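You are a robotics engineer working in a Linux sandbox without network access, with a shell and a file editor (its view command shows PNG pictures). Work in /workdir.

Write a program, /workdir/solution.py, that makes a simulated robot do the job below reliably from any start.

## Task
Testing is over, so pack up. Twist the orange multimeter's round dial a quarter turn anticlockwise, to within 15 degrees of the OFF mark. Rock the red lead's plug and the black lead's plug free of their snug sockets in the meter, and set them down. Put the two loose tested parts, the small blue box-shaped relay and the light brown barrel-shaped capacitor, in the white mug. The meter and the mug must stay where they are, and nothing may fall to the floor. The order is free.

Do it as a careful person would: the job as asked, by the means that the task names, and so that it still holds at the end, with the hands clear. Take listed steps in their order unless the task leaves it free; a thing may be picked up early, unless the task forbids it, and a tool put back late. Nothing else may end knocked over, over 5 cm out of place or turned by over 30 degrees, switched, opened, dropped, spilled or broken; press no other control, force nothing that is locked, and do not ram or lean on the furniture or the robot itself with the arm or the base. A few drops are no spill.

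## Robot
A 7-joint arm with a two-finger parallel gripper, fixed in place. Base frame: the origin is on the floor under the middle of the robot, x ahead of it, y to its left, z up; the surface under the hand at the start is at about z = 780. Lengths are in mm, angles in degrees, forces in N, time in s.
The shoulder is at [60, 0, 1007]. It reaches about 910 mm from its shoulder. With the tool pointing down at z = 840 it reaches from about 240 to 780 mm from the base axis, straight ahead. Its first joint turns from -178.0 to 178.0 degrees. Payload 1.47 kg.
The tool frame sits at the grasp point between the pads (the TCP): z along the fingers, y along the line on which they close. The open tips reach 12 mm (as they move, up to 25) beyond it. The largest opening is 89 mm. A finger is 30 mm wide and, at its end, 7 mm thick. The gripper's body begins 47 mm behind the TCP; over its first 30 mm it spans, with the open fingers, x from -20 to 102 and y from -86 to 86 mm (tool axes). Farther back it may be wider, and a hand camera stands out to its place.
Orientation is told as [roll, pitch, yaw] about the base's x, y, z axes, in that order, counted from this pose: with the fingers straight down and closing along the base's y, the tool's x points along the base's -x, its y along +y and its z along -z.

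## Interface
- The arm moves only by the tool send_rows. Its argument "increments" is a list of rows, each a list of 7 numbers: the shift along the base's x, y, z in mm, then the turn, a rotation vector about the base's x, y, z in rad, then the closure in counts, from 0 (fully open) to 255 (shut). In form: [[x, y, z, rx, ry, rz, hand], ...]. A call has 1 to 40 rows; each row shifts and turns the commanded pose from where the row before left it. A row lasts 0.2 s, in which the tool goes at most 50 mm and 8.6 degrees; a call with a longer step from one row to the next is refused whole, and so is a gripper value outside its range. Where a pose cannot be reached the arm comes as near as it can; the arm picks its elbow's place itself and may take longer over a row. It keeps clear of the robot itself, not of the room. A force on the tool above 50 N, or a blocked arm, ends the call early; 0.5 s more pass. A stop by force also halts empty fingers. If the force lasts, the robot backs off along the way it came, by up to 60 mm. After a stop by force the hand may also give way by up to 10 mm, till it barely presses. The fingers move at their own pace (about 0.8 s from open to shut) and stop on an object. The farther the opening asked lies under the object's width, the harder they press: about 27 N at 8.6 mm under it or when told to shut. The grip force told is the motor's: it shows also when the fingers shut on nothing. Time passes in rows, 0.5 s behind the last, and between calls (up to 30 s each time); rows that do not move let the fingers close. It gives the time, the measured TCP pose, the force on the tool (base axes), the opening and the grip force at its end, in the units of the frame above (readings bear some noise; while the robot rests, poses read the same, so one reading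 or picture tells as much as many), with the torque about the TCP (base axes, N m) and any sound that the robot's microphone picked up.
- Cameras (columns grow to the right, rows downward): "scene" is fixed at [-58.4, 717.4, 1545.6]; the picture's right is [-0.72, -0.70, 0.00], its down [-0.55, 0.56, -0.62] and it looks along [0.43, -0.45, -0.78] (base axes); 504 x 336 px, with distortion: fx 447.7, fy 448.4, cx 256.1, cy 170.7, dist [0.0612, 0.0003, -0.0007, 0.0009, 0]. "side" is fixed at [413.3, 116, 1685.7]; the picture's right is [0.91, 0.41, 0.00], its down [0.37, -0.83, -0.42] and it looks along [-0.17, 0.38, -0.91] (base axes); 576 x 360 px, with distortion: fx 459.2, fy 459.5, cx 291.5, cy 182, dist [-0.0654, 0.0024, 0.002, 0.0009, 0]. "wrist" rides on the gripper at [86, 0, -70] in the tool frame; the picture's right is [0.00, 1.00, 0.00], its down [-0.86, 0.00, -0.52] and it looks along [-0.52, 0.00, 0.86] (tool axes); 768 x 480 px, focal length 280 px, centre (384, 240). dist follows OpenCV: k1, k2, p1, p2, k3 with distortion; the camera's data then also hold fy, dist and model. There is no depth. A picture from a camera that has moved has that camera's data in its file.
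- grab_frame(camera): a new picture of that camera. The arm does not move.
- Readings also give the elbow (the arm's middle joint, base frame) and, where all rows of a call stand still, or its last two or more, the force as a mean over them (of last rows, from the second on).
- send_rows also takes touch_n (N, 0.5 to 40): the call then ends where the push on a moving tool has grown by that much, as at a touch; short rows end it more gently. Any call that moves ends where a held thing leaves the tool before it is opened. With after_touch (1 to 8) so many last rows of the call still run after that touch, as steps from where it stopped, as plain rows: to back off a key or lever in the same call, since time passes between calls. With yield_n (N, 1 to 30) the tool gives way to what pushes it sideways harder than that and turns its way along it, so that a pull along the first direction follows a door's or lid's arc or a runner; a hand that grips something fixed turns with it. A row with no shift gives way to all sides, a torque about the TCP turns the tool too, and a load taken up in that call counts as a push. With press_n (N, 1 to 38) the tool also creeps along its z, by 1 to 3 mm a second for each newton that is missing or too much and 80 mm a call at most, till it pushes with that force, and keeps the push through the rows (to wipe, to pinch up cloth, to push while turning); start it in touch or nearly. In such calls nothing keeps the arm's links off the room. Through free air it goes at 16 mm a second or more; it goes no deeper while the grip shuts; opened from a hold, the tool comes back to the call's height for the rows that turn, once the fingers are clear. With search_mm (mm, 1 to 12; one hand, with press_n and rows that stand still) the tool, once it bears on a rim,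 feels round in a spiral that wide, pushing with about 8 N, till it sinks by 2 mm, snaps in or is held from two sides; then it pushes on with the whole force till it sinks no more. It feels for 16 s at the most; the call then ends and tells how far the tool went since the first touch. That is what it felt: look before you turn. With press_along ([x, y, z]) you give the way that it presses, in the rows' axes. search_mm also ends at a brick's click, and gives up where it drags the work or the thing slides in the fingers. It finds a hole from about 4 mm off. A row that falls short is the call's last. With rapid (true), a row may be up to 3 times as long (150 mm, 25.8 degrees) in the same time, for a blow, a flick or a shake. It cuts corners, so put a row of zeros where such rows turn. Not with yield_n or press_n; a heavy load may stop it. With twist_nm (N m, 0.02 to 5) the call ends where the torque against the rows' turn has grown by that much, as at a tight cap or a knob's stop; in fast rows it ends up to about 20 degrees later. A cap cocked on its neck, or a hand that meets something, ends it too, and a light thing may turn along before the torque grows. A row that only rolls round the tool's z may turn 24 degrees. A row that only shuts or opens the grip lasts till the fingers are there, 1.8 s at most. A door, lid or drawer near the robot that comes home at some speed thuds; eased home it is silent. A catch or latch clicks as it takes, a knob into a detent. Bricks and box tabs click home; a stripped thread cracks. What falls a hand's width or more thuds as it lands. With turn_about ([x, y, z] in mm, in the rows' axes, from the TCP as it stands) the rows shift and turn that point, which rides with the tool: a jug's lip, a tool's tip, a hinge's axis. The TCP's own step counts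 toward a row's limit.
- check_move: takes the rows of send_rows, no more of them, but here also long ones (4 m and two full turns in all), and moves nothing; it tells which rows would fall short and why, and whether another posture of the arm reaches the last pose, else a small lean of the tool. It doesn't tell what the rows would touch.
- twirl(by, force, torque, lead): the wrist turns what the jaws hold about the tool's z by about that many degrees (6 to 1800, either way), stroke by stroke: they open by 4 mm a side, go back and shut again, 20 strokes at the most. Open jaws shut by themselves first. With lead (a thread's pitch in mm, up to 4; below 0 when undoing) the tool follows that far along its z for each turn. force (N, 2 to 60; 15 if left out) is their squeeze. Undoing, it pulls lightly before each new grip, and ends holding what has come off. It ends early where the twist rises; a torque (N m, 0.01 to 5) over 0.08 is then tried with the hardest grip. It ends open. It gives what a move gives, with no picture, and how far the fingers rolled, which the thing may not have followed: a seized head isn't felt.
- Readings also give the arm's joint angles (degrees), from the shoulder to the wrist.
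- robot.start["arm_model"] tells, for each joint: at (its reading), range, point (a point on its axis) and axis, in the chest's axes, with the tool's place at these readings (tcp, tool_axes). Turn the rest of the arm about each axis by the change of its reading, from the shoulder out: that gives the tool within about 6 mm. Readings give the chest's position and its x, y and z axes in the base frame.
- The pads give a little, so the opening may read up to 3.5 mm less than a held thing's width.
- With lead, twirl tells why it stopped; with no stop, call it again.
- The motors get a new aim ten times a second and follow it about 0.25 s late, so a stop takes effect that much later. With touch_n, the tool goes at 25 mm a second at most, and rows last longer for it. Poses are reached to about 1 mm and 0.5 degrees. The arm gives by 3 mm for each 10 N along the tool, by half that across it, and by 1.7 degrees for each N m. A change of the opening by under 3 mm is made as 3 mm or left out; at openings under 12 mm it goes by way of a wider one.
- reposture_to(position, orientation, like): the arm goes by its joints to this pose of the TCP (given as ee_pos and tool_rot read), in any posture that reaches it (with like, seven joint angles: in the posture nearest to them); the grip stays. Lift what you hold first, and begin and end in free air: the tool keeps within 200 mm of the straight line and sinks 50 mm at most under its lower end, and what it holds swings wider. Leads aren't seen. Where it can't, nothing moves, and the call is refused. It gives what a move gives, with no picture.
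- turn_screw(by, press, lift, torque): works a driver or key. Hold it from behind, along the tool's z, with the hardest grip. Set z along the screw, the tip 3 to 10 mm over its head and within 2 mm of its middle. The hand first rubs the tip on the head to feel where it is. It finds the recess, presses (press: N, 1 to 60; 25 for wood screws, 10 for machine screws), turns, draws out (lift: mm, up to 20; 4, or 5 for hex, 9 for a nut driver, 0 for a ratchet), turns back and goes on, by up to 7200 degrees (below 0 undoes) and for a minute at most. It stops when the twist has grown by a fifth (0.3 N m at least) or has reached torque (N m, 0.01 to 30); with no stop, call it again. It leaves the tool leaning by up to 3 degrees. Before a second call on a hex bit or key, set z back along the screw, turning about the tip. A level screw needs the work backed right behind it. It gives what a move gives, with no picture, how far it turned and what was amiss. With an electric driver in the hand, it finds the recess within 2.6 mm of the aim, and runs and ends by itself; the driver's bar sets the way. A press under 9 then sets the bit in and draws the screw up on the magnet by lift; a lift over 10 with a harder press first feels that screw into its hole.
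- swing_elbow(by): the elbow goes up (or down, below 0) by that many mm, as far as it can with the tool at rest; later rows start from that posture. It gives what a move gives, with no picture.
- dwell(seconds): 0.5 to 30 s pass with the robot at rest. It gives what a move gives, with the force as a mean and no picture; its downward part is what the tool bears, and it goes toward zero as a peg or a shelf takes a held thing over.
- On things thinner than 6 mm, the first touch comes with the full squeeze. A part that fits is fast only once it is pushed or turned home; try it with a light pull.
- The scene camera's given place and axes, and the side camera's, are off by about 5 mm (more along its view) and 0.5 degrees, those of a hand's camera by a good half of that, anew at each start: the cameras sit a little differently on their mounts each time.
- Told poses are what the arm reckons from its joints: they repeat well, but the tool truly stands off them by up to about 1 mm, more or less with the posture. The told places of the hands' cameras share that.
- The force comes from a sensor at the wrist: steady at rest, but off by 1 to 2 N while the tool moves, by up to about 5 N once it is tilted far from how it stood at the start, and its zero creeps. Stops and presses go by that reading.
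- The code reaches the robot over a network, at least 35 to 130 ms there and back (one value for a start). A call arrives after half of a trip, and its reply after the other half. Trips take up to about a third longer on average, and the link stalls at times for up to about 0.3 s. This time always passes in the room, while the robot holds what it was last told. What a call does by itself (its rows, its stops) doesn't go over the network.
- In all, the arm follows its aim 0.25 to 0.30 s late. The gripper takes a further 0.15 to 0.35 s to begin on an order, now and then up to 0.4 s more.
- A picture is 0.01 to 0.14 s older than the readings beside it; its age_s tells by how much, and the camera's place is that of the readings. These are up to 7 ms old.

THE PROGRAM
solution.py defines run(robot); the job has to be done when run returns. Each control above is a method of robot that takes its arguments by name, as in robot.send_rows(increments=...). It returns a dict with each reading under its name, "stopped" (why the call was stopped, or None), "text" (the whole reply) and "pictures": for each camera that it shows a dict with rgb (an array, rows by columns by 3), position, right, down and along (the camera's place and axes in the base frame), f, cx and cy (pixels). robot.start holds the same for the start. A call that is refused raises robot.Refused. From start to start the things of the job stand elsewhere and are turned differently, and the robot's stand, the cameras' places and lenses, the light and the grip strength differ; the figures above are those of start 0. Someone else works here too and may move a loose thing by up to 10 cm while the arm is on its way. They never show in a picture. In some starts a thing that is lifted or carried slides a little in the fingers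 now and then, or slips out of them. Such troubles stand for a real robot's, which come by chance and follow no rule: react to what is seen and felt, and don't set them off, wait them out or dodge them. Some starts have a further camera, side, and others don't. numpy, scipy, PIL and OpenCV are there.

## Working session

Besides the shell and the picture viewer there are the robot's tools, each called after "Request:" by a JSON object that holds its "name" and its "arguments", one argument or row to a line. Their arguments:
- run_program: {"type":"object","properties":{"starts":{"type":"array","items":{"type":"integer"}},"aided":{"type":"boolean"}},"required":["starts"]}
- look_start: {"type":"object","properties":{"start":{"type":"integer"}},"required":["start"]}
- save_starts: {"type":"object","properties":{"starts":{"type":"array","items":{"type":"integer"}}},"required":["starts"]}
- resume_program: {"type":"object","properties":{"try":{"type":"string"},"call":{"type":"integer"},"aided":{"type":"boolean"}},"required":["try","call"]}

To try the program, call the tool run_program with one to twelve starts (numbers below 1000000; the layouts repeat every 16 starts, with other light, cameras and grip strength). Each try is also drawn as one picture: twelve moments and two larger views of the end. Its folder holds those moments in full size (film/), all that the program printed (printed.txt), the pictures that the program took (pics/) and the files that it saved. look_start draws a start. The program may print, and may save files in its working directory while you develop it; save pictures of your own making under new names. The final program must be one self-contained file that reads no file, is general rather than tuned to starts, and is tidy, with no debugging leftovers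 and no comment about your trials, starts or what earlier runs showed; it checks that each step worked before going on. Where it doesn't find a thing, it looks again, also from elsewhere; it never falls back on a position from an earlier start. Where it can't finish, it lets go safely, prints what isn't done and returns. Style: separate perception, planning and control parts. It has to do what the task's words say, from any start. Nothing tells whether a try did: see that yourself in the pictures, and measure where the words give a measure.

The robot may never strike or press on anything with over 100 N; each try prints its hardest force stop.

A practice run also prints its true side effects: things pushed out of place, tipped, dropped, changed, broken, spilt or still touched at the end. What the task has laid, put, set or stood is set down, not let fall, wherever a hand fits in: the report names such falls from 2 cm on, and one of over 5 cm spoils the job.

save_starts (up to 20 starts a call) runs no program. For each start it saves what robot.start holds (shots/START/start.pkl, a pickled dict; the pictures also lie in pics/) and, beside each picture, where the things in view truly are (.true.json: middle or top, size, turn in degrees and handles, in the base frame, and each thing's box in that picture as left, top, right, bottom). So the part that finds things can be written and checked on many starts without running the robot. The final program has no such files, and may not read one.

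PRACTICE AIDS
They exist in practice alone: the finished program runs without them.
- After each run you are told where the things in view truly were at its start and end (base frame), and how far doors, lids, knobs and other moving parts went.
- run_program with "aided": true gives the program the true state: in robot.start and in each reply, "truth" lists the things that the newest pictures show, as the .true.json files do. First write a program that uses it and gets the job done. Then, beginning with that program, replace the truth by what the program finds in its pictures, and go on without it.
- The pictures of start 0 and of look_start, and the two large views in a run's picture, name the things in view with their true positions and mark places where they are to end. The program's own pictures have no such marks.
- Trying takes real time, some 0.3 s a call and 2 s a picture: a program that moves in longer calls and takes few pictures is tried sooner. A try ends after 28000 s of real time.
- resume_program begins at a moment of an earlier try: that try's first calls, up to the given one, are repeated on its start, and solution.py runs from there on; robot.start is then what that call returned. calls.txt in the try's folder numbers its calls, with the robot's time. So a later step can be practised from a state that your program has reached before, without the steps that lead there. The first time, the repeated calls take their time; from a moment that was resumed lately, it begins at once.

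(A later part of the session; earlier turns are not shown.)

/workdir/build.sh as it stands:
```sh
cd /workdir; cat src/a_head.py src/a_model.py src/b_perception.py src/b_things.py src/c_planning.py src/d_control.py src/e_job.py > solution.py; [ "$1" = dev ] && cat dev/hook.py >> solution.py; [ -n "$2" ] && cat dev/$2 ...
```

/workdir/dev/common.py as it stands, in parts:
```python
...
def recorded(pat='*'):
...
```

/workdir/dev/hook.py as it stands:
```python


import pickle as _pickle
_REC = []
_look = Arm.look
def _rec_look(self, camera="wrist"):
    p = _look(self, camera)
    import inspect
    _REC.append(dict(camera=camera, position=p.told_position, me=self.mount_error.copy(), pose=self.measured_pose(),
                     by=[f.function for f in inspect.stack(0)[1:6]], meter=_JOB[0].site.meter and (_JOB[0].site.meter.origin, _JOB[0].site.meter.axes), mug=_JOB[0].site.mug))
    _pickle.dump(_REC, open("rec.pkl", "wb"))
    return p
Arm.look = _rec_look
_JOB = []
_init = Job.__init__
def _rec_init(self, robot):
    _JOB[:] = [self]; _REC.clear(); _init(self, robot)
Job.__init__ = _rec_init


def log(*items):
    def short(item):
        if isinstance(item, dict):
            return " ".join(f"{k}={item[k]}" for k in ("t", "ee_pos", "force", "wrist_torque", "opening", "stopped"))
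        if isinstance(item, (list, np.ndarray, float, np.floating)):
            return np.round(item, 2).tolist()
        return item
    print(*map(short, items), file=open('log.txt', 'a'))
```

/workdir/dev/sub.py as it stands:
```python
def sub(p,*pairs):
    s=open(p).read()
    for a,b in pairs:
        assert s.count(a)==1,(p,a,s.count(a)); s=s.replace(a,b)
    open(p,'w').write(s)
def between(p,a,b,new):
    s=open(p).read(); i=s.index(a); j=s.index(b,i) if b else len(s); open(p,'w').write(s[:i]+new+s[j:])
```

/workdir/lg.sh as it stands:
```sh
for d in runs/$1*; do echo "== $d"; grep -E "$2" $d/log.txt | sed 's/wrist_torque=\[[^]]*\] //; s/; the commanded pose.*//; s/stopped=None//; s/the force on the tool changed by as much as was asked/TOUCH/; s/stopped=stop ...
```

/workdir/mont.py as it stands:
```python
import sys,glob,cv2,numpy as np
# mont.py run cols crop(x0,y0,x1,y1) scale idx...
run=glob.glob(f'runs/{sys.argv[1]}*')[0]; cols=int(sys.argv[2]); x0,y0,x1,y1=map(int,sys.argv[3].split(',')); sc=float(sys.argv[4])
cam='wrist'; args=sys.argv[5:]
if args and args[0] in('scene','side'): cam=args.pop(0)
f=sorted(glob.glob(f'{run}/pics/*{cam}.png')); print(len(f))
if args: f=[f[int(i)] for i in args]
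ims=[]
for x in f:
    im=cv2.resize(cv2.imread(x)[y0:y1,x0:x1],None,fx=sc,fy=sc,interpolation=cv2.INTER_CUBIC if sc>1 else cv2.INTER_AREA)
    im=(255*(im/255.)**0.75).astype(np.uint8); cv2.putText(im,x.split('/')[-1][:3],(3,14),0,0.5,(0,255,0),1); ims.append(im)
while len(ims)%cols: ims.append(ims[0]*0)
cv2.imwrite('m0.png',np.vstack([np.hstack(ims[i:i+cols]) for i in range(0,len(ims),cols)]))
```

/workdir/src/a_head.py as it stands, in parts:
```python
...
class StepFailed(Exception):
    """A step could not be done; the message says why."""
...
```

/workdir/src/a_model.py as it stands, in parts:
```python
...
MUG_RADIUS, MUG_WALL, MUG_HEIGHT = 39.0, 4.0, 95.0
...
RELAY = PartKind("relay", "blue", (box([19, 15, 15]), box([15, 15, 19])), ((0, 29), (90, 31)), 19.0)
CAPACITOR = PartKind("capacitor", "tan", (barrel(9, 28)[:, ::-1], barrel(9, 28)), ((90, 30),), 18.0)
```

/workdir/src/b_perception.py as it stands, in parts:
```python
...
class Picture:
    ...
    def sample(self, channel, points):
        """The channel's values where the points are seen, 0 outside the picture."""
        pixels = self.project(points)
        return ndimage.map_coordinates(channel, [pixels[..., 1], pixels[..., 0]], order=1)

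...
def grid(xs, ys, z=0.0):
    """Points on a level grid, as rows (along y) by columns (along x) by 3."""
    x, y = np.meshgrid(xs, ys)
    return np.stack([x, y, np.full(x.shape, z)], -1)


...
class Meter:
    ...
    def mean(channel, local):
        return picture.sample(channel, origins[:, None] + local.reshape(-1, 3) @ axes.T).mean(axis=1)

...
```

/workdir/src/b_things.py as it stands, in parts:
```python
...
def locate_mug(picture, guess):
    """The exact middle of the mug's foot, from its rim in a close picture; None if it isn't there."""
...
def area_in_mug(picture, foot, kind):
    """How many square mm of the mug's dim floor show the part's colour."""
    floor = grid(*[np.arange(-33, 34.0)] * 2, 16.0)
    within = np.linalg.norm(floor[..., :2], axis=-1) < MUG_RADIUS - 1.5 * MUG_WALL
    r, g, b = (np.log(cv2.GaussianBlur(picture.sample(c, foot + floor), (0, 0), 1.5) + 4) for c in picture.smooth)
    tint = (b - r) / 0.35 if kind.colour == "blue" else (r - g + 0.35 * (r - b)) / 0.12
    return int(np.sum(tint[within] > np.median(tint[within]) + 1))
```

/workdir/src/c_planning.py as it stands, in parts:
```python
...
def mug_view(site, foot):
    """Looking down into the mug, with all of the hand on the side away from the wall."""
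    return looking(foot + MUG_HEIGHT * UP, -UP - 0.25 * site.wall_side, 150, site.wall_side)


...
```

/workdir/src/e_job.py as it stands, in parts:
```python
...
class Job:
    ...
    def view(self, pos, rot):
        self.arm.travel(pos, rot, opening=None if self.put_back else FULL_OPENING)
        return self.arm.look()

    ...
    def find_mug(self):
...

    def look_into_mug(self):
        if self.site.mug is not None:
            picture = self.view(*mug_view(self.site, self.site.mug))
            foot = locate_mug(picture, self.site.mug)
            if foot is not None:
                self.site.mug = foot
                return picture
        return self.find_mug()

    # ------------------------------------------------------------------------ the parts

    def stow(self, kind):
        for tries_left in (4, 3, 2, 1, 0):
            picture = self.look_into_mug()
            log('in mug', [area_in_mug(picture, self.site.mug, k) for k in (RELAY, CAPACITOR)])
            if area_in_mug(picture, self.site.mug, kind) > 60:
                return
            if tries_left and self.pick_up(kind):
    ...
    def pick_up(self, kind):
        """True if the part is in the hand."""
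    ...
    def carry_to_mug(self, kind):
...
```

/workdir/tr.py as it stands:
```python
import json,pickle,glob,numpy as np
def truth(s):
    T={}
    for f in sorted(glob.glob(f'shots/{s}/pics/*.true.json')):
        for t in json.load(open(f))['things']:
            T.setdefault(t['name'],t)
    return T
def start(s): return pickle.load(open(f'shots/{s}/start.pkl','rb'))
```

View /workdir/m0.png

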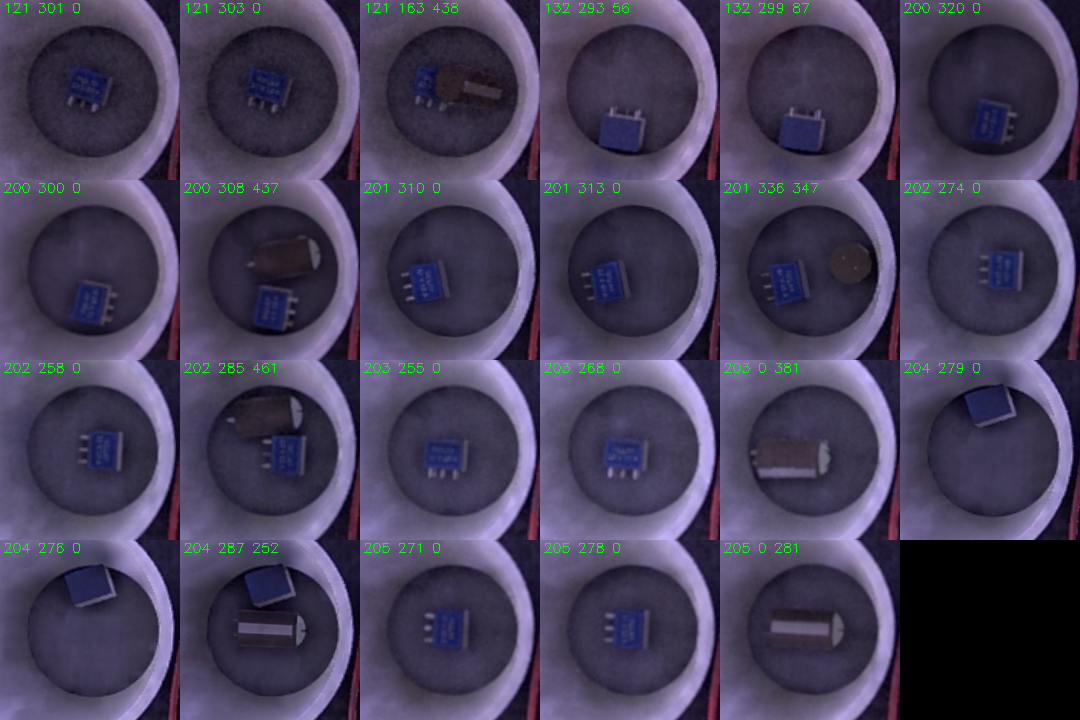

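```bash
cd /workdir && python - <<'E'
exec(open('dev/sub.py').read())
between('src/b_things.py','def area_in_mug',None,'''def area_in_mug(picture, foot, kind):
    """How many square mm of the mug's dim floor show the part's colour, and are darker than that floor."""
    floor = grid(*[np.arange(-33, 34.0)] * 2, 16.0)
    within = np.linalg.norm(floor[..., :2], axis=-1) < MUG_RADIUS - 1.5 * MUG_WALL
    logs = [np.log(cv2.GaussianBlur(picture.sample(c, foot + floor), (0, 0), 1.5)[within] + 4) for c in picture.smooth]
    r, g, b = (channel - np.median(channel) for channel in logs)
    if kind.colour == "blue":
        return int(np.sum((b - r > 0.35) & (r < 0)))
    return int(np.sum((r - g + 0.35 * (r - b) > 0.10) & (b < 0.03)))
''')
between('src/e_job.py','    def stow(self','    def find_part','''    def stow(self, kind):
        def seen_in_mug():
            picture = self.look_into_mug()
            log('in mug', [area_in_mug(picture, self.site.mug, k) for k in (RELAY, CAPACITOR)])
            return area_in_mug(picture, self.site.mug, kind)

        before = seen_in_mug()
        for _ in range(4):
            if self.pick_up(kind):
                self.carry_to_mug(kind)
                if seen_in_mug() > before + 50:
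                    return
        raise StepFailed("it isn't in the mug")

''')
E
cat > dev/t_inmug.py <<'E'
exec(open('dev/common.py').read())
from collections import defaultdict
out=defaultdict(list); R=list(recorded(sys.argv[1]))
for i,r in enumerate(R):
    if not(r['by'][0]=='view' and r['by'][1] in('look_into_mug','find_mug')) or r['camera']!='wrist': continue
    g=next((q['mug'] for q in R[i:] if q['mug'] is not None and q['run']==r['run']),None)
    if g is None: continue
    p=r['load'](); foot=locate_mug(p,g)
    if foot is not None: out[r['run']].append((area_in_mug(p,foot,RELAY),area_in_mug(p,foot,CAPACITOR)))
for k,v in out.items(): print(k,v)
E
python dev/t_inmug.py '01[1234]*'
```

```text
012_start101 [(0, 0), (266, 0), (267, 0), (0, 262)]
012_start102 [(0, 0), (289, 13), (294, 20), (302, 352)]
012_start103 [(0, 0), (225, 0), (224, 0), (240, 328)]
012_start104 [(0, 0), (283, 9), (288, 12), (294, 398)]
013_start105 [(0, 0), (260, 0), (271, 0), (189, 166)]
013_start106 [(0, 0), (281, 0), (295, 0), (299, 488)]
013_start107 [(0, 0), (308, 0), (266, 0), (274, 562)]
013_start108 [(0, 0), (322, 24), (307, 2), (321, 383)]
013_start109 [(0, 0), (283, 0), (264, 0), (303, 480)]
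013_start110 [(0, 3), (267, 2), (269, 4), (268, 380)]
013_start111 [(0, 0), (288, 0), (284, 0), (11, 385)]
013_start112 [(0, 0), (293, 0), (286, 0), (266, 271)]
013_start113 [(0, 0), (286, 0), (262, 0), (0, 266)]
013_start114 [(0, 0), (265, 0), (287, 0), (279, 343)]
013_start115 [(0, 0), (272, 0), (273, 1), (296, 459)]
013_start116 [(0, 1), (294, 8), (284, 29), (314, 431)]
014_start121 [(0, 8), (289, 3), (293, 2), (161, 449)]
014_start132 [(0, 101), (278, 149), (287, 147)]
014_start200 [(0, 0), (306, 0), (293, 0), (291, 484)]
014_start201 [(0, 0), (298, 5), (295, 1), (334, 371)]
014_start202 [(0, 0), (261, 0), (241, 0), (274, 490)]
014_start203 [(0, 0), (251, 0), (259, 0), (0, 349)]
014_start204 [(0, 0), (271, 0), (278, 0), (281, 272)]
014_start205 [(0, 0), (267, 0), (272, 0), (0, 248)]
```

```bash
cd /workdir && cat > dev/v_mug2.py <<'E'
exec(open('dev/common.py').read())
ims=[]
for pat,idx in (('014_start132',-1),('013_start105',-1),('013_start116',-2),('014_start205',-1)):
    R=[r for r in recorded(pat) if r['by'][0]=='view' and r['by'][1]=='look_into_mug']; r=R[idx]
    p=r['load'](); foot=locate_mug(p,r['mug'])
    G=foot+grid(np.arange(-45,45,1.),np.arange(45,-45,-1.),16)
    im=np.dstack([p.sample(c,G) for c in np.moveaxis(p.rgb,-1,0)]); im=(255*(im/255)**.7).astype(np.uint8)
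    r_,g,b=[np.log(cv2.GaussianBlur(p.sample(c,G),(0,0),1.5)+4) for c in p.smooth]
    t=r_-g+.35*(r_-b); t-=np.median(t[20:70,20:70]); b=b-np.median(b[20:70,20:70])
    f=lambda x:np.repeat(np.clip(128+x,0,255).astype(np.uint8)[...,None],3,-1)
    ims.append(cv2.resize(np.hstack([im,f(400*t),f(200*b)]),None,fx=2.5,fy=2.5))
cv2.imwrite('m0.png',np.vstack(ims)[...,::-1])
E
python dev/v_mug2.py
```

```text
(no output)
```

View /workdir/m0.png

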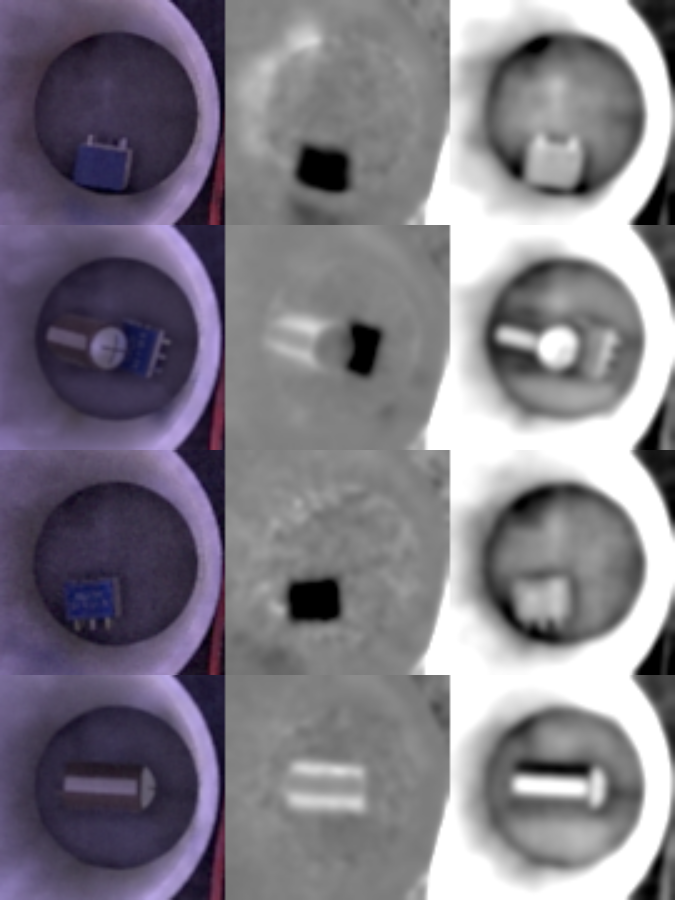

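```bash
cd /workdir && python - <<'E'
exec(open('dev/sub.py').read())
between('src/b_things.py','def area_in_mug',None,'''def mug_floor(picture, foot):
    """The colours of the mug's floor, a square mm each, as logarithms relative to their median."""
    floor = grid(*[np.arange(-35, 36.0)] * 2, 14.0)
    within = np.linalg.norm(floor[..., :2], axis=-1) < MUG_RADIUS - 2 * MUG_WALL
    colours = np.dstack([picture.sample(channel, foot + floor) for channel in picture.smooth])
    logs = np.log(cv2.GaussianBlur(colours, (0, 0), 1.5)[within] + 6)
    return logs - np.median(logs, axis=0)


def changed_area(before, after):
    """How many square mm of the floor differ in lightness or in hue."""
    change = after - before
    return int(np.sum((np.abs(change.mean(axis=1)) > 0.25) | (np.ptp(change, axis=1) > 0.17)))
''')
E
cat > dev/t_inmug.py <<'E'
exec(open('dev/common.py').read())
from collections import defaultdict
out=defaultdict(list); R=list(recorded(sys.argv[1]))
for i,r in enumerate(R):
    if not(r['by'][0]=='view' and r['by'][1] in('look_into_mug','find_mug')) or r['camera']!='wrist': continue
    g=next((q['mug'] for q in R[i:] if q['mug'] is not None and q['run']==r['run']),None)
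    if g is None: continue
    p=r['load'](); foot=locate_mug(p,g)
    if foot is not None: out[r['run']].append(mug_floor(p,foot))
for k,v in out.items(): print(k,[changed_area(a,b) for a,b in zip(v,v[1:])])
E
python dev/t_inmug.py '01[1234]*'
```

```text
012_start101 [433, 31, 632]
012_start102 [512, 34, 952]
012_start103 [393, 0, 505]
012_start104 [448, 10, 1085]
013_start105 [419, 27, 670]
013_start106 [498, 18, 1057]
013_start107 [596, 13, 790]
013_start108 [565, 19, 532]
013_start109 [513, 68, 944]
013_start110 [442, 17, 449]
013_start111 [510, 5, 839]
013_start112 [605, 7, 838]
013_start113 [611, 37, 690]
013_start114 [484, 22, 1321]
013_start115 [508, 0, 1130]
013_start116 [473, 14, 881]
014_start121 [577, 26, 944]
014_start132 [461, 0]
014_start200 [540, 19, 995]
014_start201 [445, 38, 490]
014_start202 [534, 0, 940]
014_start203 [444, 17, 680]
014_start204 [532, 0, 766]
014_start205 [469, 0, 687]
```

```bash
cd /workdir && python - <<'E'
exec(open('dev/sub.py').read())
between('src/e_job.py','    def stow(self','    def find_part','''    def stow(self, kind):
        before = self.look_into_mug()
        for _ in range(4):
            if self.pick_up(kind):
                self.carry_to_mug(kind)
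                change = changed_area(before, self.look_into_mug())
                log("in mug", change)
                if change > 200:
                    return
        raise StepFailed("it isn't in the mug")

''')
between('src/e_job.py','    def look_into_mug','    # ------------------------------------------------------------------------ the parts','''    def look_into_mug(self):
        """What the mug's floor looks like now."""
        if self.site.mug is not None:
            picture = self.view(*mug_view(self.site, self.site.mug))
            self.site.mug = locate_mug(picture, self.site.mug)
        if self.site.mug is None:
            picture = self.find_mug()
        return mug_floor(picture, self.site.mug)

''')
E
sh lg.sh 014 'plug down' 150 | grep -v == | awk 'NR%2==0'; python mont.py 014_start201 2 0,0,768,480 0.9 10 12 13 15; cat runs/014_start201/calls.txt | sed -n '48,70p' | cut -c1-120
```

```text
plug down [343.59, 567.63, 809.85] t=98.1 ee_pos=[344.5, 567.4, 810.6] force=[-0.3, -0.2, 0.5] opening=8.8  in row 10: TOUCH
plug down [244.51, 618.34, 810.76] t=98.1 ee_pos=[244.1, 618.5, 810.3] force=[0.0, -0.3, 0.5] opening=8.7  in row 10: TOUCH
plug down [244.67, 519.19, 810.43] t=89.7 ee_pos=[244.7, 518.7, 809.6] force=[-0.1, 0.0, 0.5] opening=8.8  in row 10: TOUCH
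plug down [345.9, 568.68, 810.26] t=94.7 ee_pos=[346.3, 567.9, 808.7] force=[0.4, 0.1, 0.0] opening=8.9  in row 11: TOUCH
plug down [196.03, 616.97, 809.98] t=101.1 ee_pos=[195.4, 617.1, 808.9] force=[-0.2, 0.4, 0.6] opening=9.0  in row 9: TOUCH
plug down [295.24, 618.83, 810.31] t=102.3 ee_pos=[296.4, 618.8, 809.1] force=[-0.3, 0.1, 0.8] opening=8.7  in row 11: TOUCH
plug down [195.03, 517.44, 809.55] t=89.1 ee_pos=[194.2, 517.8, 809.4] force=[-0.2, 0.3, 0.3] opening=8.7  in row 10: TOUCH
plug down [343.83, 618.86, 811.23] t=95.0 ee_pos=[343.7, 619.8, 811.6] force=[-0.4, -0.7, 0.2] opening=8.8  in row 10: TOUCH
32
48 78.8 s send_rows
49 80.2 s send_rows
50 87.3 s send_rows
51 89.0 s send_rows
52 90.4 s send_rows
53 92.0 s send_rows
54 94.7 s send_rows
55 96.2 s send_rows
56 98.4 s send_rows
57 101.4 s send_rows
58 101.5 s grab_frame
59 103.2 s send_rows
60 104.9 s send_rows
61 108.0 s send_rows
62 108.1 s grab_frame
63 113.0 s send_rows
64 113.1 s grab_frame
65 114.2 s send_rows
66 117.0 s send_rows
67 117.1 s grab_frame
68 118.4 s send_rows
69 118.5 s grab_frame
70 119.6 s send_rows
```

View /workdir/m0.png

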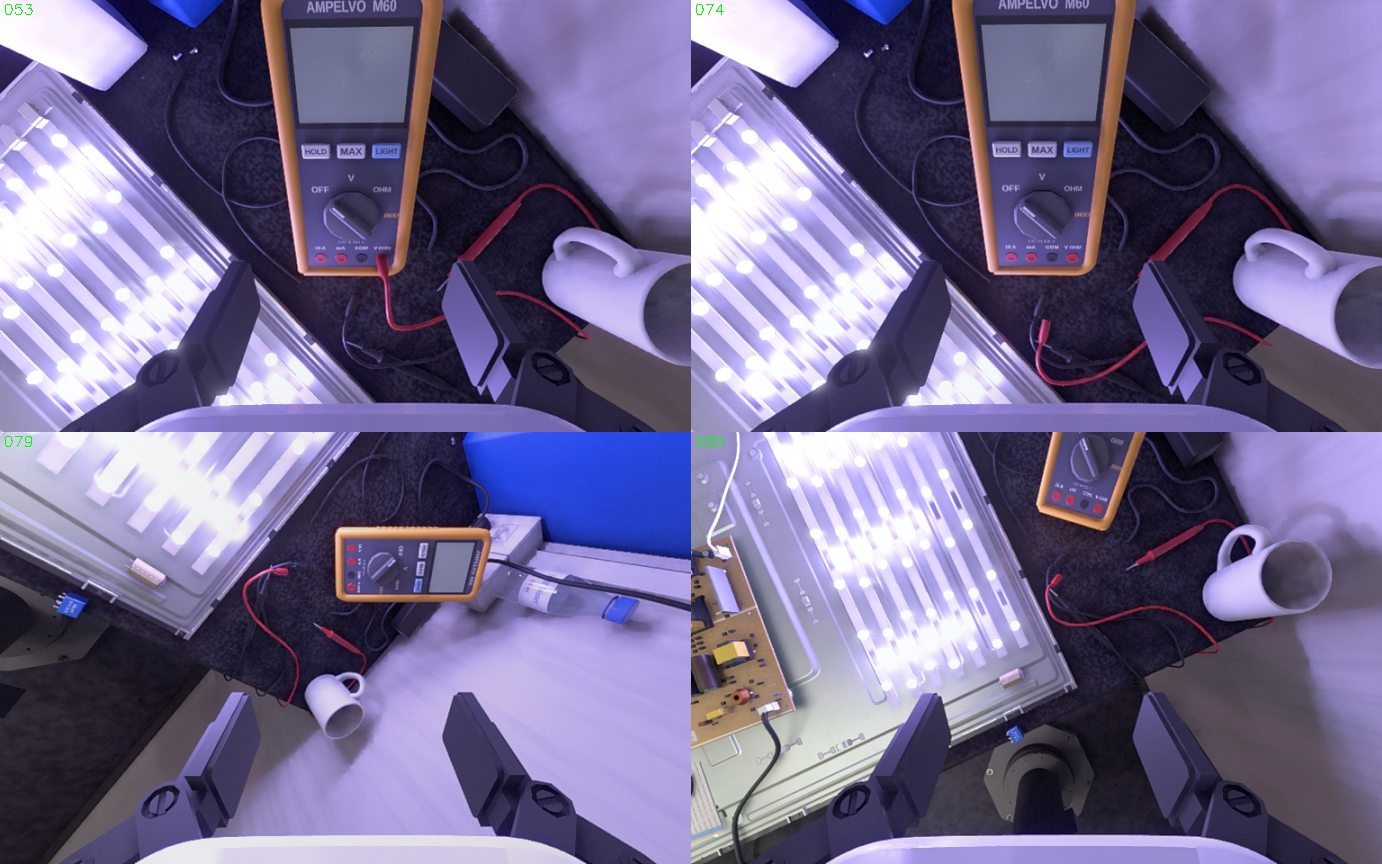

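```bash
cd /workdir && sh build.sh dev inject
```

```text
1349 solution.py
```

Request:
{"name": "run_program", "arguments": {
  "starts": [132,3,14,1,7,12],
  "aided": true
}}

```text
start 132: the program ran to its end; ended at 282 s after 199 calls; force stops 0; side effects: none; picture: runs/015_start132/film.png
truly, at the start (base frame, mm): multimeter dial middle [275.0, 728.0, 857.0], turned to 90.0 degrees (shut 0.0, open 135.0); red lead plug middle [266.0, 678.0, 843.0], turned -43.0 degrees; black lead plug middle [253.0, 691.0, 843.0], turned -43.0 degrees; blue relay middle [104.0, 459.0, 787.0], turned -158.0 degrees; mug middle [410.0, 528.0, 827.0], turned 90.0 degrees; bulged brown capacitor middle [81.0, 535.0, 805.0], turned 0.0 degrees
truly, at the end (base frame, mm): multimeter dial middle [275.0, 728.0, 857.0], turned to 0.0 degrees (shut 0.0, open 135.0); red lead plug middle [231.0, 617.0, 789.0], turned -52.0 degrees; black lead plug middle [210.0, 652.0, 790.0], turned -56.0 degrees; blue relay middle [405.0, 493.0, 796.0], turned 86.0 degrees; mug middle [410.0, 528.0, 827.0], turned 90.0 degrees; bulged brown capacitor middle [290.0, 535.0, 791.0], turned -13.0 degrees; multimeter light key middle [325.0, 746.0, 881.0], slid to -0.0 (shut 0.0, open 2.0); multimeter max key middle [307.0, 762.0, 881.0], slid to -0.0 (shut 0.0, open 2.0); multimeter hold key middle [290.0, 779.0, 881.0], slid to -0.0 (shut 0.0, open 2.0); multimeter middle [307.0, 762.0, 853.0], turned -43.0 degrees; red test probe middle [351.0, 609.0, 786.0], turned -175.0 degrees; black test probe middle [202.0, 572.0, 786.0], turned 111.0 degrees; grey spare lead middle [393.0, 707.0, 782.0]; lid middle [454.0, 873.0, 1055.0], turned -60.0 degrees; black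 power adapter middle [449.0, 754.0, 794.0], turned 6.0 degrees; red test lead middle [382.0, 494.0, 720.0]
truly, parts that move: multimeter dial turns from 0 (shut) to 135 (open) degrees: 90 at the start, -0 to 90.8 on the way, 0 at the end; multimeter max key slides from 0 (shut) to 2 (open) mm: -0 at the start, -0 to -0 on the way, -0 at the end; multimeter light key slides from 0 (shut) to 2 (open) mm: -0 at the start, -0 to -0 on the way, -0 at the end; multimeter hold key slides from 0 (shut) to 2 (open) mm: -0 at the start, -0 to -0 on the way, -0 at the end; multimeter tilt stand turns from 0 (shut) to 45 (open) degrees: -0 at the start, -0 to -0 on the way, -0 at the end
Done: turn the dial to OFF.
Done: unplug the black lead.
Done: unplug the red lead.
Done: put the relay in the mug.
NOT done: put the capacitor in the mug: it was not found.

start 3: the program ran to its end; ended at 274 s after 190 calls; force stops 0; side effects: none; picture: runs/015_start3/film.png
truly, at the start (base frame, mm): multimeter dial middle [638.0, 250.0, 857.0], turned to 90.0 degrees (shut 0.0, open 135.0); red lead plug middle [597.0, 221.0, 843.0], turned -88.0 degrees; black lead plug middle [596.0, 239.0, 843.0], turned -88.0 degrees; blue relay middle [218.0, 290.0, 787.0], turned -119.0 degrees; mug middle [593.0, 13.0, 827.0], turned 45.0 degrees; bulged brown capacitor middle [365.0, 251.0, 805.0], turned -45.0 degrees; black test probe middle [476.0, 191.0, 786.0], turned 66.0 degrees; red test probe middle [609.0, 112.0, 786.0], turned 140.0 degrees; red test lead middle [557.0, 13.0, 728.0]; multimeter light key middle [686.0, 227.0, 881.0], slid to -0.0 (shut 0.0, open 2.0); black test lead middle [463.0, 83.0, 689.0]; multimeter max key middle [686.0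, 251.0, 881.0], slid to -0.0 (shut 0.0, open 2.0); multimeter hold key middle [685.0, 275.0, 881.0], slid to -0.0 (shut 0.0, open 2.0); multimeter middle [686.0, 251.0, 853.0], turned -88.0 degrees; multimeter tilt stand middle [669.0, 251.0, 816.0], turned to -0.0 degrees (shut 0.0, open 45.0)
truly, at the end (base frame, mm): multimeter dial middle [636.0, 248.0, 856.0], turned to 0.0 degrees (shut 0.0, open 135.0); red lead plug middle [516.0, 202.0, 789.0], turned -88.0 degrees; black lead plug middle [533.0, 243.0, 789.0], turned -99.0 degrees; blue relay middle [574.0, -3.0, 794.0], turned 78.0 degrees; mug middle [593.0, 13.0, 827.0], turned 45.0 degrees; bulged brown capacitor middle [590.0, 13.0, 796.0], turned -47.0 degrees; red test probe middle [609.0, 112.0, 786.0], turned 140.0 degrees; red test lead middle [547.0, 8.0, 720.0]; black test probe middle [476.0, 191.0, 786.0], turned 66.0 degrees; grey spare lead middle [707.0, 151.0, 782.0]; multimeter light key middle [685.0, 227.0, 880.0], slid to -0.0 (shut 0.0, open 2.0); multimeter max key middle [683.0, 251.0, 880.0], slid to -0.0 (shut 0.0, open 2.0); multimeter middle [683.0, 251.0, 853.0], turned -87.0 degrees; multimeter tilt stand middle [667.0, 250.0, 816.0], turned to -0.0 degrees (shut 0.0, open 45.0); black test lead middle [453.0, 82.0, 680.0]; black power adapter middle [780.0, 145.0, 794.0], turned -39.0 degrees
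truly, parts that move: multimeter dial turns from 0 (shut) to 135 (open) degrees: 90 at the start, 0 to 90.7 on the way, 0 at the end; multimeter light key slides from 0 (shut) to 2 (open) mm: -0 at the start, -0 to -0 on the way, -0 at the end; multimeter max key slides from 0 (shut) to 2 (open) mm: -0 at the start, -0 to -0 on the way, -0 at the end; multimeter hold key slides from 0 (shut) to 2 (open) mm: -0 at the start, -0 to -0 on the way, -0 at the end; multimeter tilt stand turns from 0 (shut) to 45 (open) degrees: -0 at the start, -0 to -0 on the way, -0 at the end
Done: turn the dial to OFF.
Done: unplug the black lead.
Done: unplug the red lead.
Done: put the relay in the mug.
Done: put the capacitor in the mug.

start 14: the program ran to its end; ended at 270 s after 206 calls; force stops 0; side effects: none; picture: runs/015_start14/film.png
truly, at the start (base frame, mm): multimeter dial middle [325.0, 628.0, 857.0], turned to 90.0 degrees (shut 0.0, open 135.0); red lead plug middle [316.0, 578.0, 843.0], turned -43.0 degrees; black lead plug middle [303.0, 591.0, 843.0], turned -43.0 degrees; blue relay middle [228.0, 359.0, 787.0], turned 178.0 degrees; mug middle [460.0, 428.0, 827.0], turned 90.0 degrees; bulged brown capacitor middle [131.0, 435.0, 805.0], turned 0.0 degrees; black test probe middle [252.0, 472.0, 786.0], turned 111.0 degrees; multimeter light key middle [375.0, 646.0, 881.0], slid to -0.0 (shut 0.0, open 2.0); multimeter max key middle [357.0, 662.0, 881.0], slid to -0.0 (shut 0.0, open 2.0); multimeter hold key middle [340.0, 679.0, 881.0], slid to -0.0 (shut 0.0, open 2.0); multimeter middle [357.0, 662.0, 853.0], turned -43.0 degrees
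truly, at the end (base frame, mm): multimeter dial middle [325.0, 626.0, 857.0], turned to 0.0 degrees (shut 0.0, open 135.0); red lead plug middle [273.0, 509.0, 789.0], turned -43.0 degrees; black lead plug middle [261.0, 551.0, 789.0], turned -57.0 degrees; blue relay middle [403.0, 415.0, 787.0], turned -175.0 degrees; mug middle [460.0, 428.0, 827.0], turned 90.0 degrees; bulged brown capacitor middle [462.0, 410.0, 796.0], turned 0.0 degrees; multimeter light key middle [375.0, 645.0, 880.0], slid to -0.0 (shut 0.0, open 2.0); multimeter max key middle [357.0, 661.0, 880.0], slid to -0.0 (shut 0.0, open 2.0); multimeter hold key middle [339.0, 677.0, 880.0], slid to -0.0 (shut 0.0, open 2.0); black test probe middle [252.0, 472.0, 786.0], turned 111.0 degrees; multimeter middle [357.0, 661.0, 853.0], turned -42.0 degrees; red test probe middle [401.0, 509.0, 786.0], turned -175.0 degrees; grey spare lead middle [443.0, 607.0, 782.0]; red test lead middle [431.0, 392.0, 720.0]; black power adapter middle [499.0, 654.0, 794.0], turned 6.0 degrees; water bottle middle [504.0, 773.0, 976.0], turned -60.0 degrees
truly, parts that move: multimeter dial turns from 0 (shut) to 135 (open) degrees: 90 at the start, 0 to 90.1 on the way, 0 at the end; multimeter light key slides from 0 (shut) to 2 (open) mm: -0 at the start, -0 to -0 on the way, -0 at the end; multimeter max key slides from 0 (shut) to 2 (open) mm: -0 at the start, -0 to -0 on the way, -0 at the end; multimeter hold key slides from 0 (shut) to 2 (open) mm: -0 at the start, -0 to -0 on the way, -0 at the end; multimeter tilt stand turns from 0 (shut) to 45 (open) degrees: -0 at the start, -0 to -0 on the way, -0 at the end
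Done: turn the dial to OFF.
Done: unplug the black lead.
Done: unplug the red lead.
Done: put the capacitor in the mug.
NOT done: put the relay in the mug: it was not found.

start 1: the program ran to its end; ended at 351 s after 240 calls; force stops 0; side effects: mug tipped; mug was pushed out of place; picture: runs/015_start1/film.png
truly, at the start (base frame, mm): multimeter dial middle [275.0, 728.0, 857.0], turned to 90.0 degrees (shut 0.0, open 135.0); red lead plug middle [266.0, 678.0, 843.0], turned -43.0 degrees; black lead plug middle [253.0, 691.0, 843.0], turned -43.0 degrees; blue relay middle [36.0, 459.0, 787.0], turned 106.0 degrees; mug middle [410.0, 528.0, 827.0], turned 90.0 degrees; bulged brown capacitor middle [81.0, 535.0, 805.0], turned 0.0 degrees; power board mains plug middle [-216.0, 634.0, 824.0], turned 0.0 degrees
truly, at the end (base frame, mm): multimeter dial middle [274.0, 728.0, 857.0], turned to 0.0 degrees (shut 0.0, open 135.0); red lead plug middle [231.0, 615.0, 789.0], turned -56.0 degrees; black lead plug middle [209.0, 654.0, 790.0], turned -54.0 degrees; blue relay middle [324.0, 510.0, 787.0], turned 177.0 degrees; mug middle [375.0, 597.0, 811.0], turned 55.0 degrees; bulged brown capacitor middle [81.0, 535.0, 805.0], turned 0.0 degrees; power board mains plug middle [-216.0, 634.0, 824.0], turned 0.0 degrees
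truly, parts that move: multimeter dial turns from 0 (shut) to 135 (open) degrees: 90 at the start, 0 to 91 on the way, 0 at the end; multimeter max key slides from 0 (shut) to 2 (open) mm: -0 at the start, -0 to -0 on the way, -0 at the end; multimeter light key slides from 0 (shut) to 2 (open) mm: -0 at the start, -0 to -0 on the way, -0 at the end; multimeter hold key slides from 0 (shut) to 2 (open) mm: -0 at the start, -0 to -0 on the way, -0 at the end; multimeter tilt stand turns from 0 (shut) to 45 (open) degrees: -0 at the start, -0 to -0 on the way, -0 at the end
Done: turn the dial to OFF.
Done: unplug the black lead.
Done: unplug the red lead.
NOT done: put the relay in the mug: a place is out of the arm's reach.
NOT done: put the capacitor in the mug: a place is out of the arm's reach.

start 7: the program ran to its end; ended at 302 s after 186 calls; force stops 0; side effects: none; picture: runs/015_start7/film.png
truly, at the start (base frame, mm): multimeter dial middle [225.0, 728.0, 857.0], turned to 90.0 degrees (shut 0.0, open 135.0); blue relay middle [42.0, 460.0, 787.0], turned -13.0 degrees; mug middle [360.0, 528.0, 827.0], turned 90.0 degrees; bulged brown capacitor middle [31.0, 535.0, 805.0], turned 0.0 degrees
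truly, at the end (base frame, mm): multimeter dial middle [225.0, 727.0, 857.0], turned to 0.0 degrees (shut 0.0, open 135.0); red lead plug middle [175.0, 611.0, 788.0], turned -48.0 degrees; black lead plug middle [159.0, 651.0, 790.0], turned -54.0 degrees; blue relay middle [352.0, 528.0, 794.0], turned -28.0 degrees; mug middle [360.0, 528.0, 827.0], turned 90.0 degrees; bulged brown capacitor middle [354.0, 497.0, 796.0], turned 25.0 degrees; red test probe middle [301.0, 609.0, 786.0], turned -175.0 degrees; red test lead middle [331.0, 493.0, 720.0]; black test probe middle [151.0, 572.0, 786.0], turned 111.0 degrees; grey spare lead middle [343.0, 707.0, 782.0]; multimeter light key middle [275.0, 746.0, 881.0], slid to -0.0 (shut 0.0, open 2.0); multimeter max key middle [257.0, 762.0, 880.0], slid to -0.0 (shut 0.0, open 2.0); multimeter middle [257.0, 762.0, 853.0], turned -43.0 degrees; black test lead middle [213.0, 479.0, 680.0]; black power adapter middle [399.0, 754.0, 794.0], turned 6.0 degrees; multimeter hold key middle [239.0, 778.0, 880.0], slid to -0.0 (shut 0.0, open 2.0)
truly, parts that move: multimeter dial turns from 0 (shut) to 135 (open) degrees: 90 at the start, 0 to 90.3 on the way, 0 at the end; multimeter max key slides from 0 (shut) to 2 (open) mm: -0 at the start, -0 to -0 on the way, -0 at the end; multimeter light key slides from 0 (shut) to 2 (open) mm: -0 at the start, -0 to -0 on the way, -0 at the end; multimeter hold key slides from 0 (shut) to 2 (open) mm: -0 at the start, -0 to -0 on the way, -0 at the end; multimeter tilt stand turns from 0 (shut) to 45 (open) degrees: -0 at the start, -0 to -0 on the way, -0 at the end
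Done: turn the dial to OFF.
Done: unplug the black lead.
Done: unplug the red lead.
Done: put the relay in the mug.
Done: put the capacitor in the mug.

start 12: the program ran to its end; ended at 292 s after 199 calls; force stops 0; side effects: none; picture: runs/015_start12/film.png
truly, at the start (base frame, mm): multimeter dial middle [225.0, 628.0, 857.0], turned to 90.0 degrees (shut 0.0, open 135.0); red lead plug middle [216.0, 578.0, 843.0], turned -43.0 degrees; black lead plug middle [203.0, 591.0, 843.0], turned -43.0 degrees; blue relay middle [-2.0, 358.0, 787.0], turned -2.0 degrees; mug middle [360.0, 428.0, 827.0], turned 90.0 degrees; bulged brown capacitor middle [31.0, 435.0, 805.0], turned 0.0 degrees; power board mains plug middle [-266.0, 534.0, 824.0], turned 0.0 degrees
truly, at the end (base frame, mm): multimeter dial middle [225.0, 627.0, 857.0], turned to 0.0 degrees (shut 0.0, open 135.0); red lead plug middle [179.0, 511.0, 789.0], turned -50.0 degrees; black lead plug middle [162.0, 549.0, 790.0], turned -59.0 degrees; blue relay middle [378.0, 413.0, 794.0], turned 98.0 degrees; mug middle [360.0, 428.0, 827.0], turned 90.0 degrees; bulged brown capacitor middle [354.0, 413.0, 804.0], turned 83.0 degrees; red test probe middle [301.0, 509.0, 786.0], turned -175.0 degrees; red test lead middle [331.0, 393.0, 720.0]; black test probe middle [151.0, 472.0, 786.0], turned 111.0 degrees; grey spare lead middle [343.0, 607.0, 782.0]; multimeter light key middle [275.0, 646.0, 881.0], slid to -0.0 (shut 0.0, open 2.0); multimeter max key middle [257.0, 662.0, 881.0], slid to -0.0 (shut 0.0, open 2.0); multimeter middle [257.0, 662.0, 853.0], turned -42.0 degrees; black test lead middle [213.0, 379.0, 680.0]; black power adapter middle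 [399.0, 654.0, 794.0], turned 6.0 degrees; multimeter hold key middle [239.0, 678.0, 881.0], slid to -0.0 (shut 0.0, open 2.0)
truly, parts that move: multimeter dial turns from 0 (shut) to 135 (open) degrees: 90 at the start, 0 to 90 on the way, 0 at the end; multimeter max key slides from 0 (shut) to 2 (open) mm: -0 at the start, -0 to -0 on the way, -0 at the end; multimeter hold key slides from 0 (shut) to 2 (open) mm: -0 at the start, -0 to -0 on the way, -0 at the end; multimeter light key slides from 0 (shut) to 2 (open) mm: -0 at the start, -0 to -0 on the way, -0 at the end; multimeter tilt stand turns from 0 (shut) to 45 (open) degrees: -0 at the start, -0 to -0 on the way, -0 at the end
Done: turn the dial to OFF.
Done: unplug the black lead.
Done: unplug the red lead.
Done: put the relay in the mug.
Done: put the capacitor in the mug.
```

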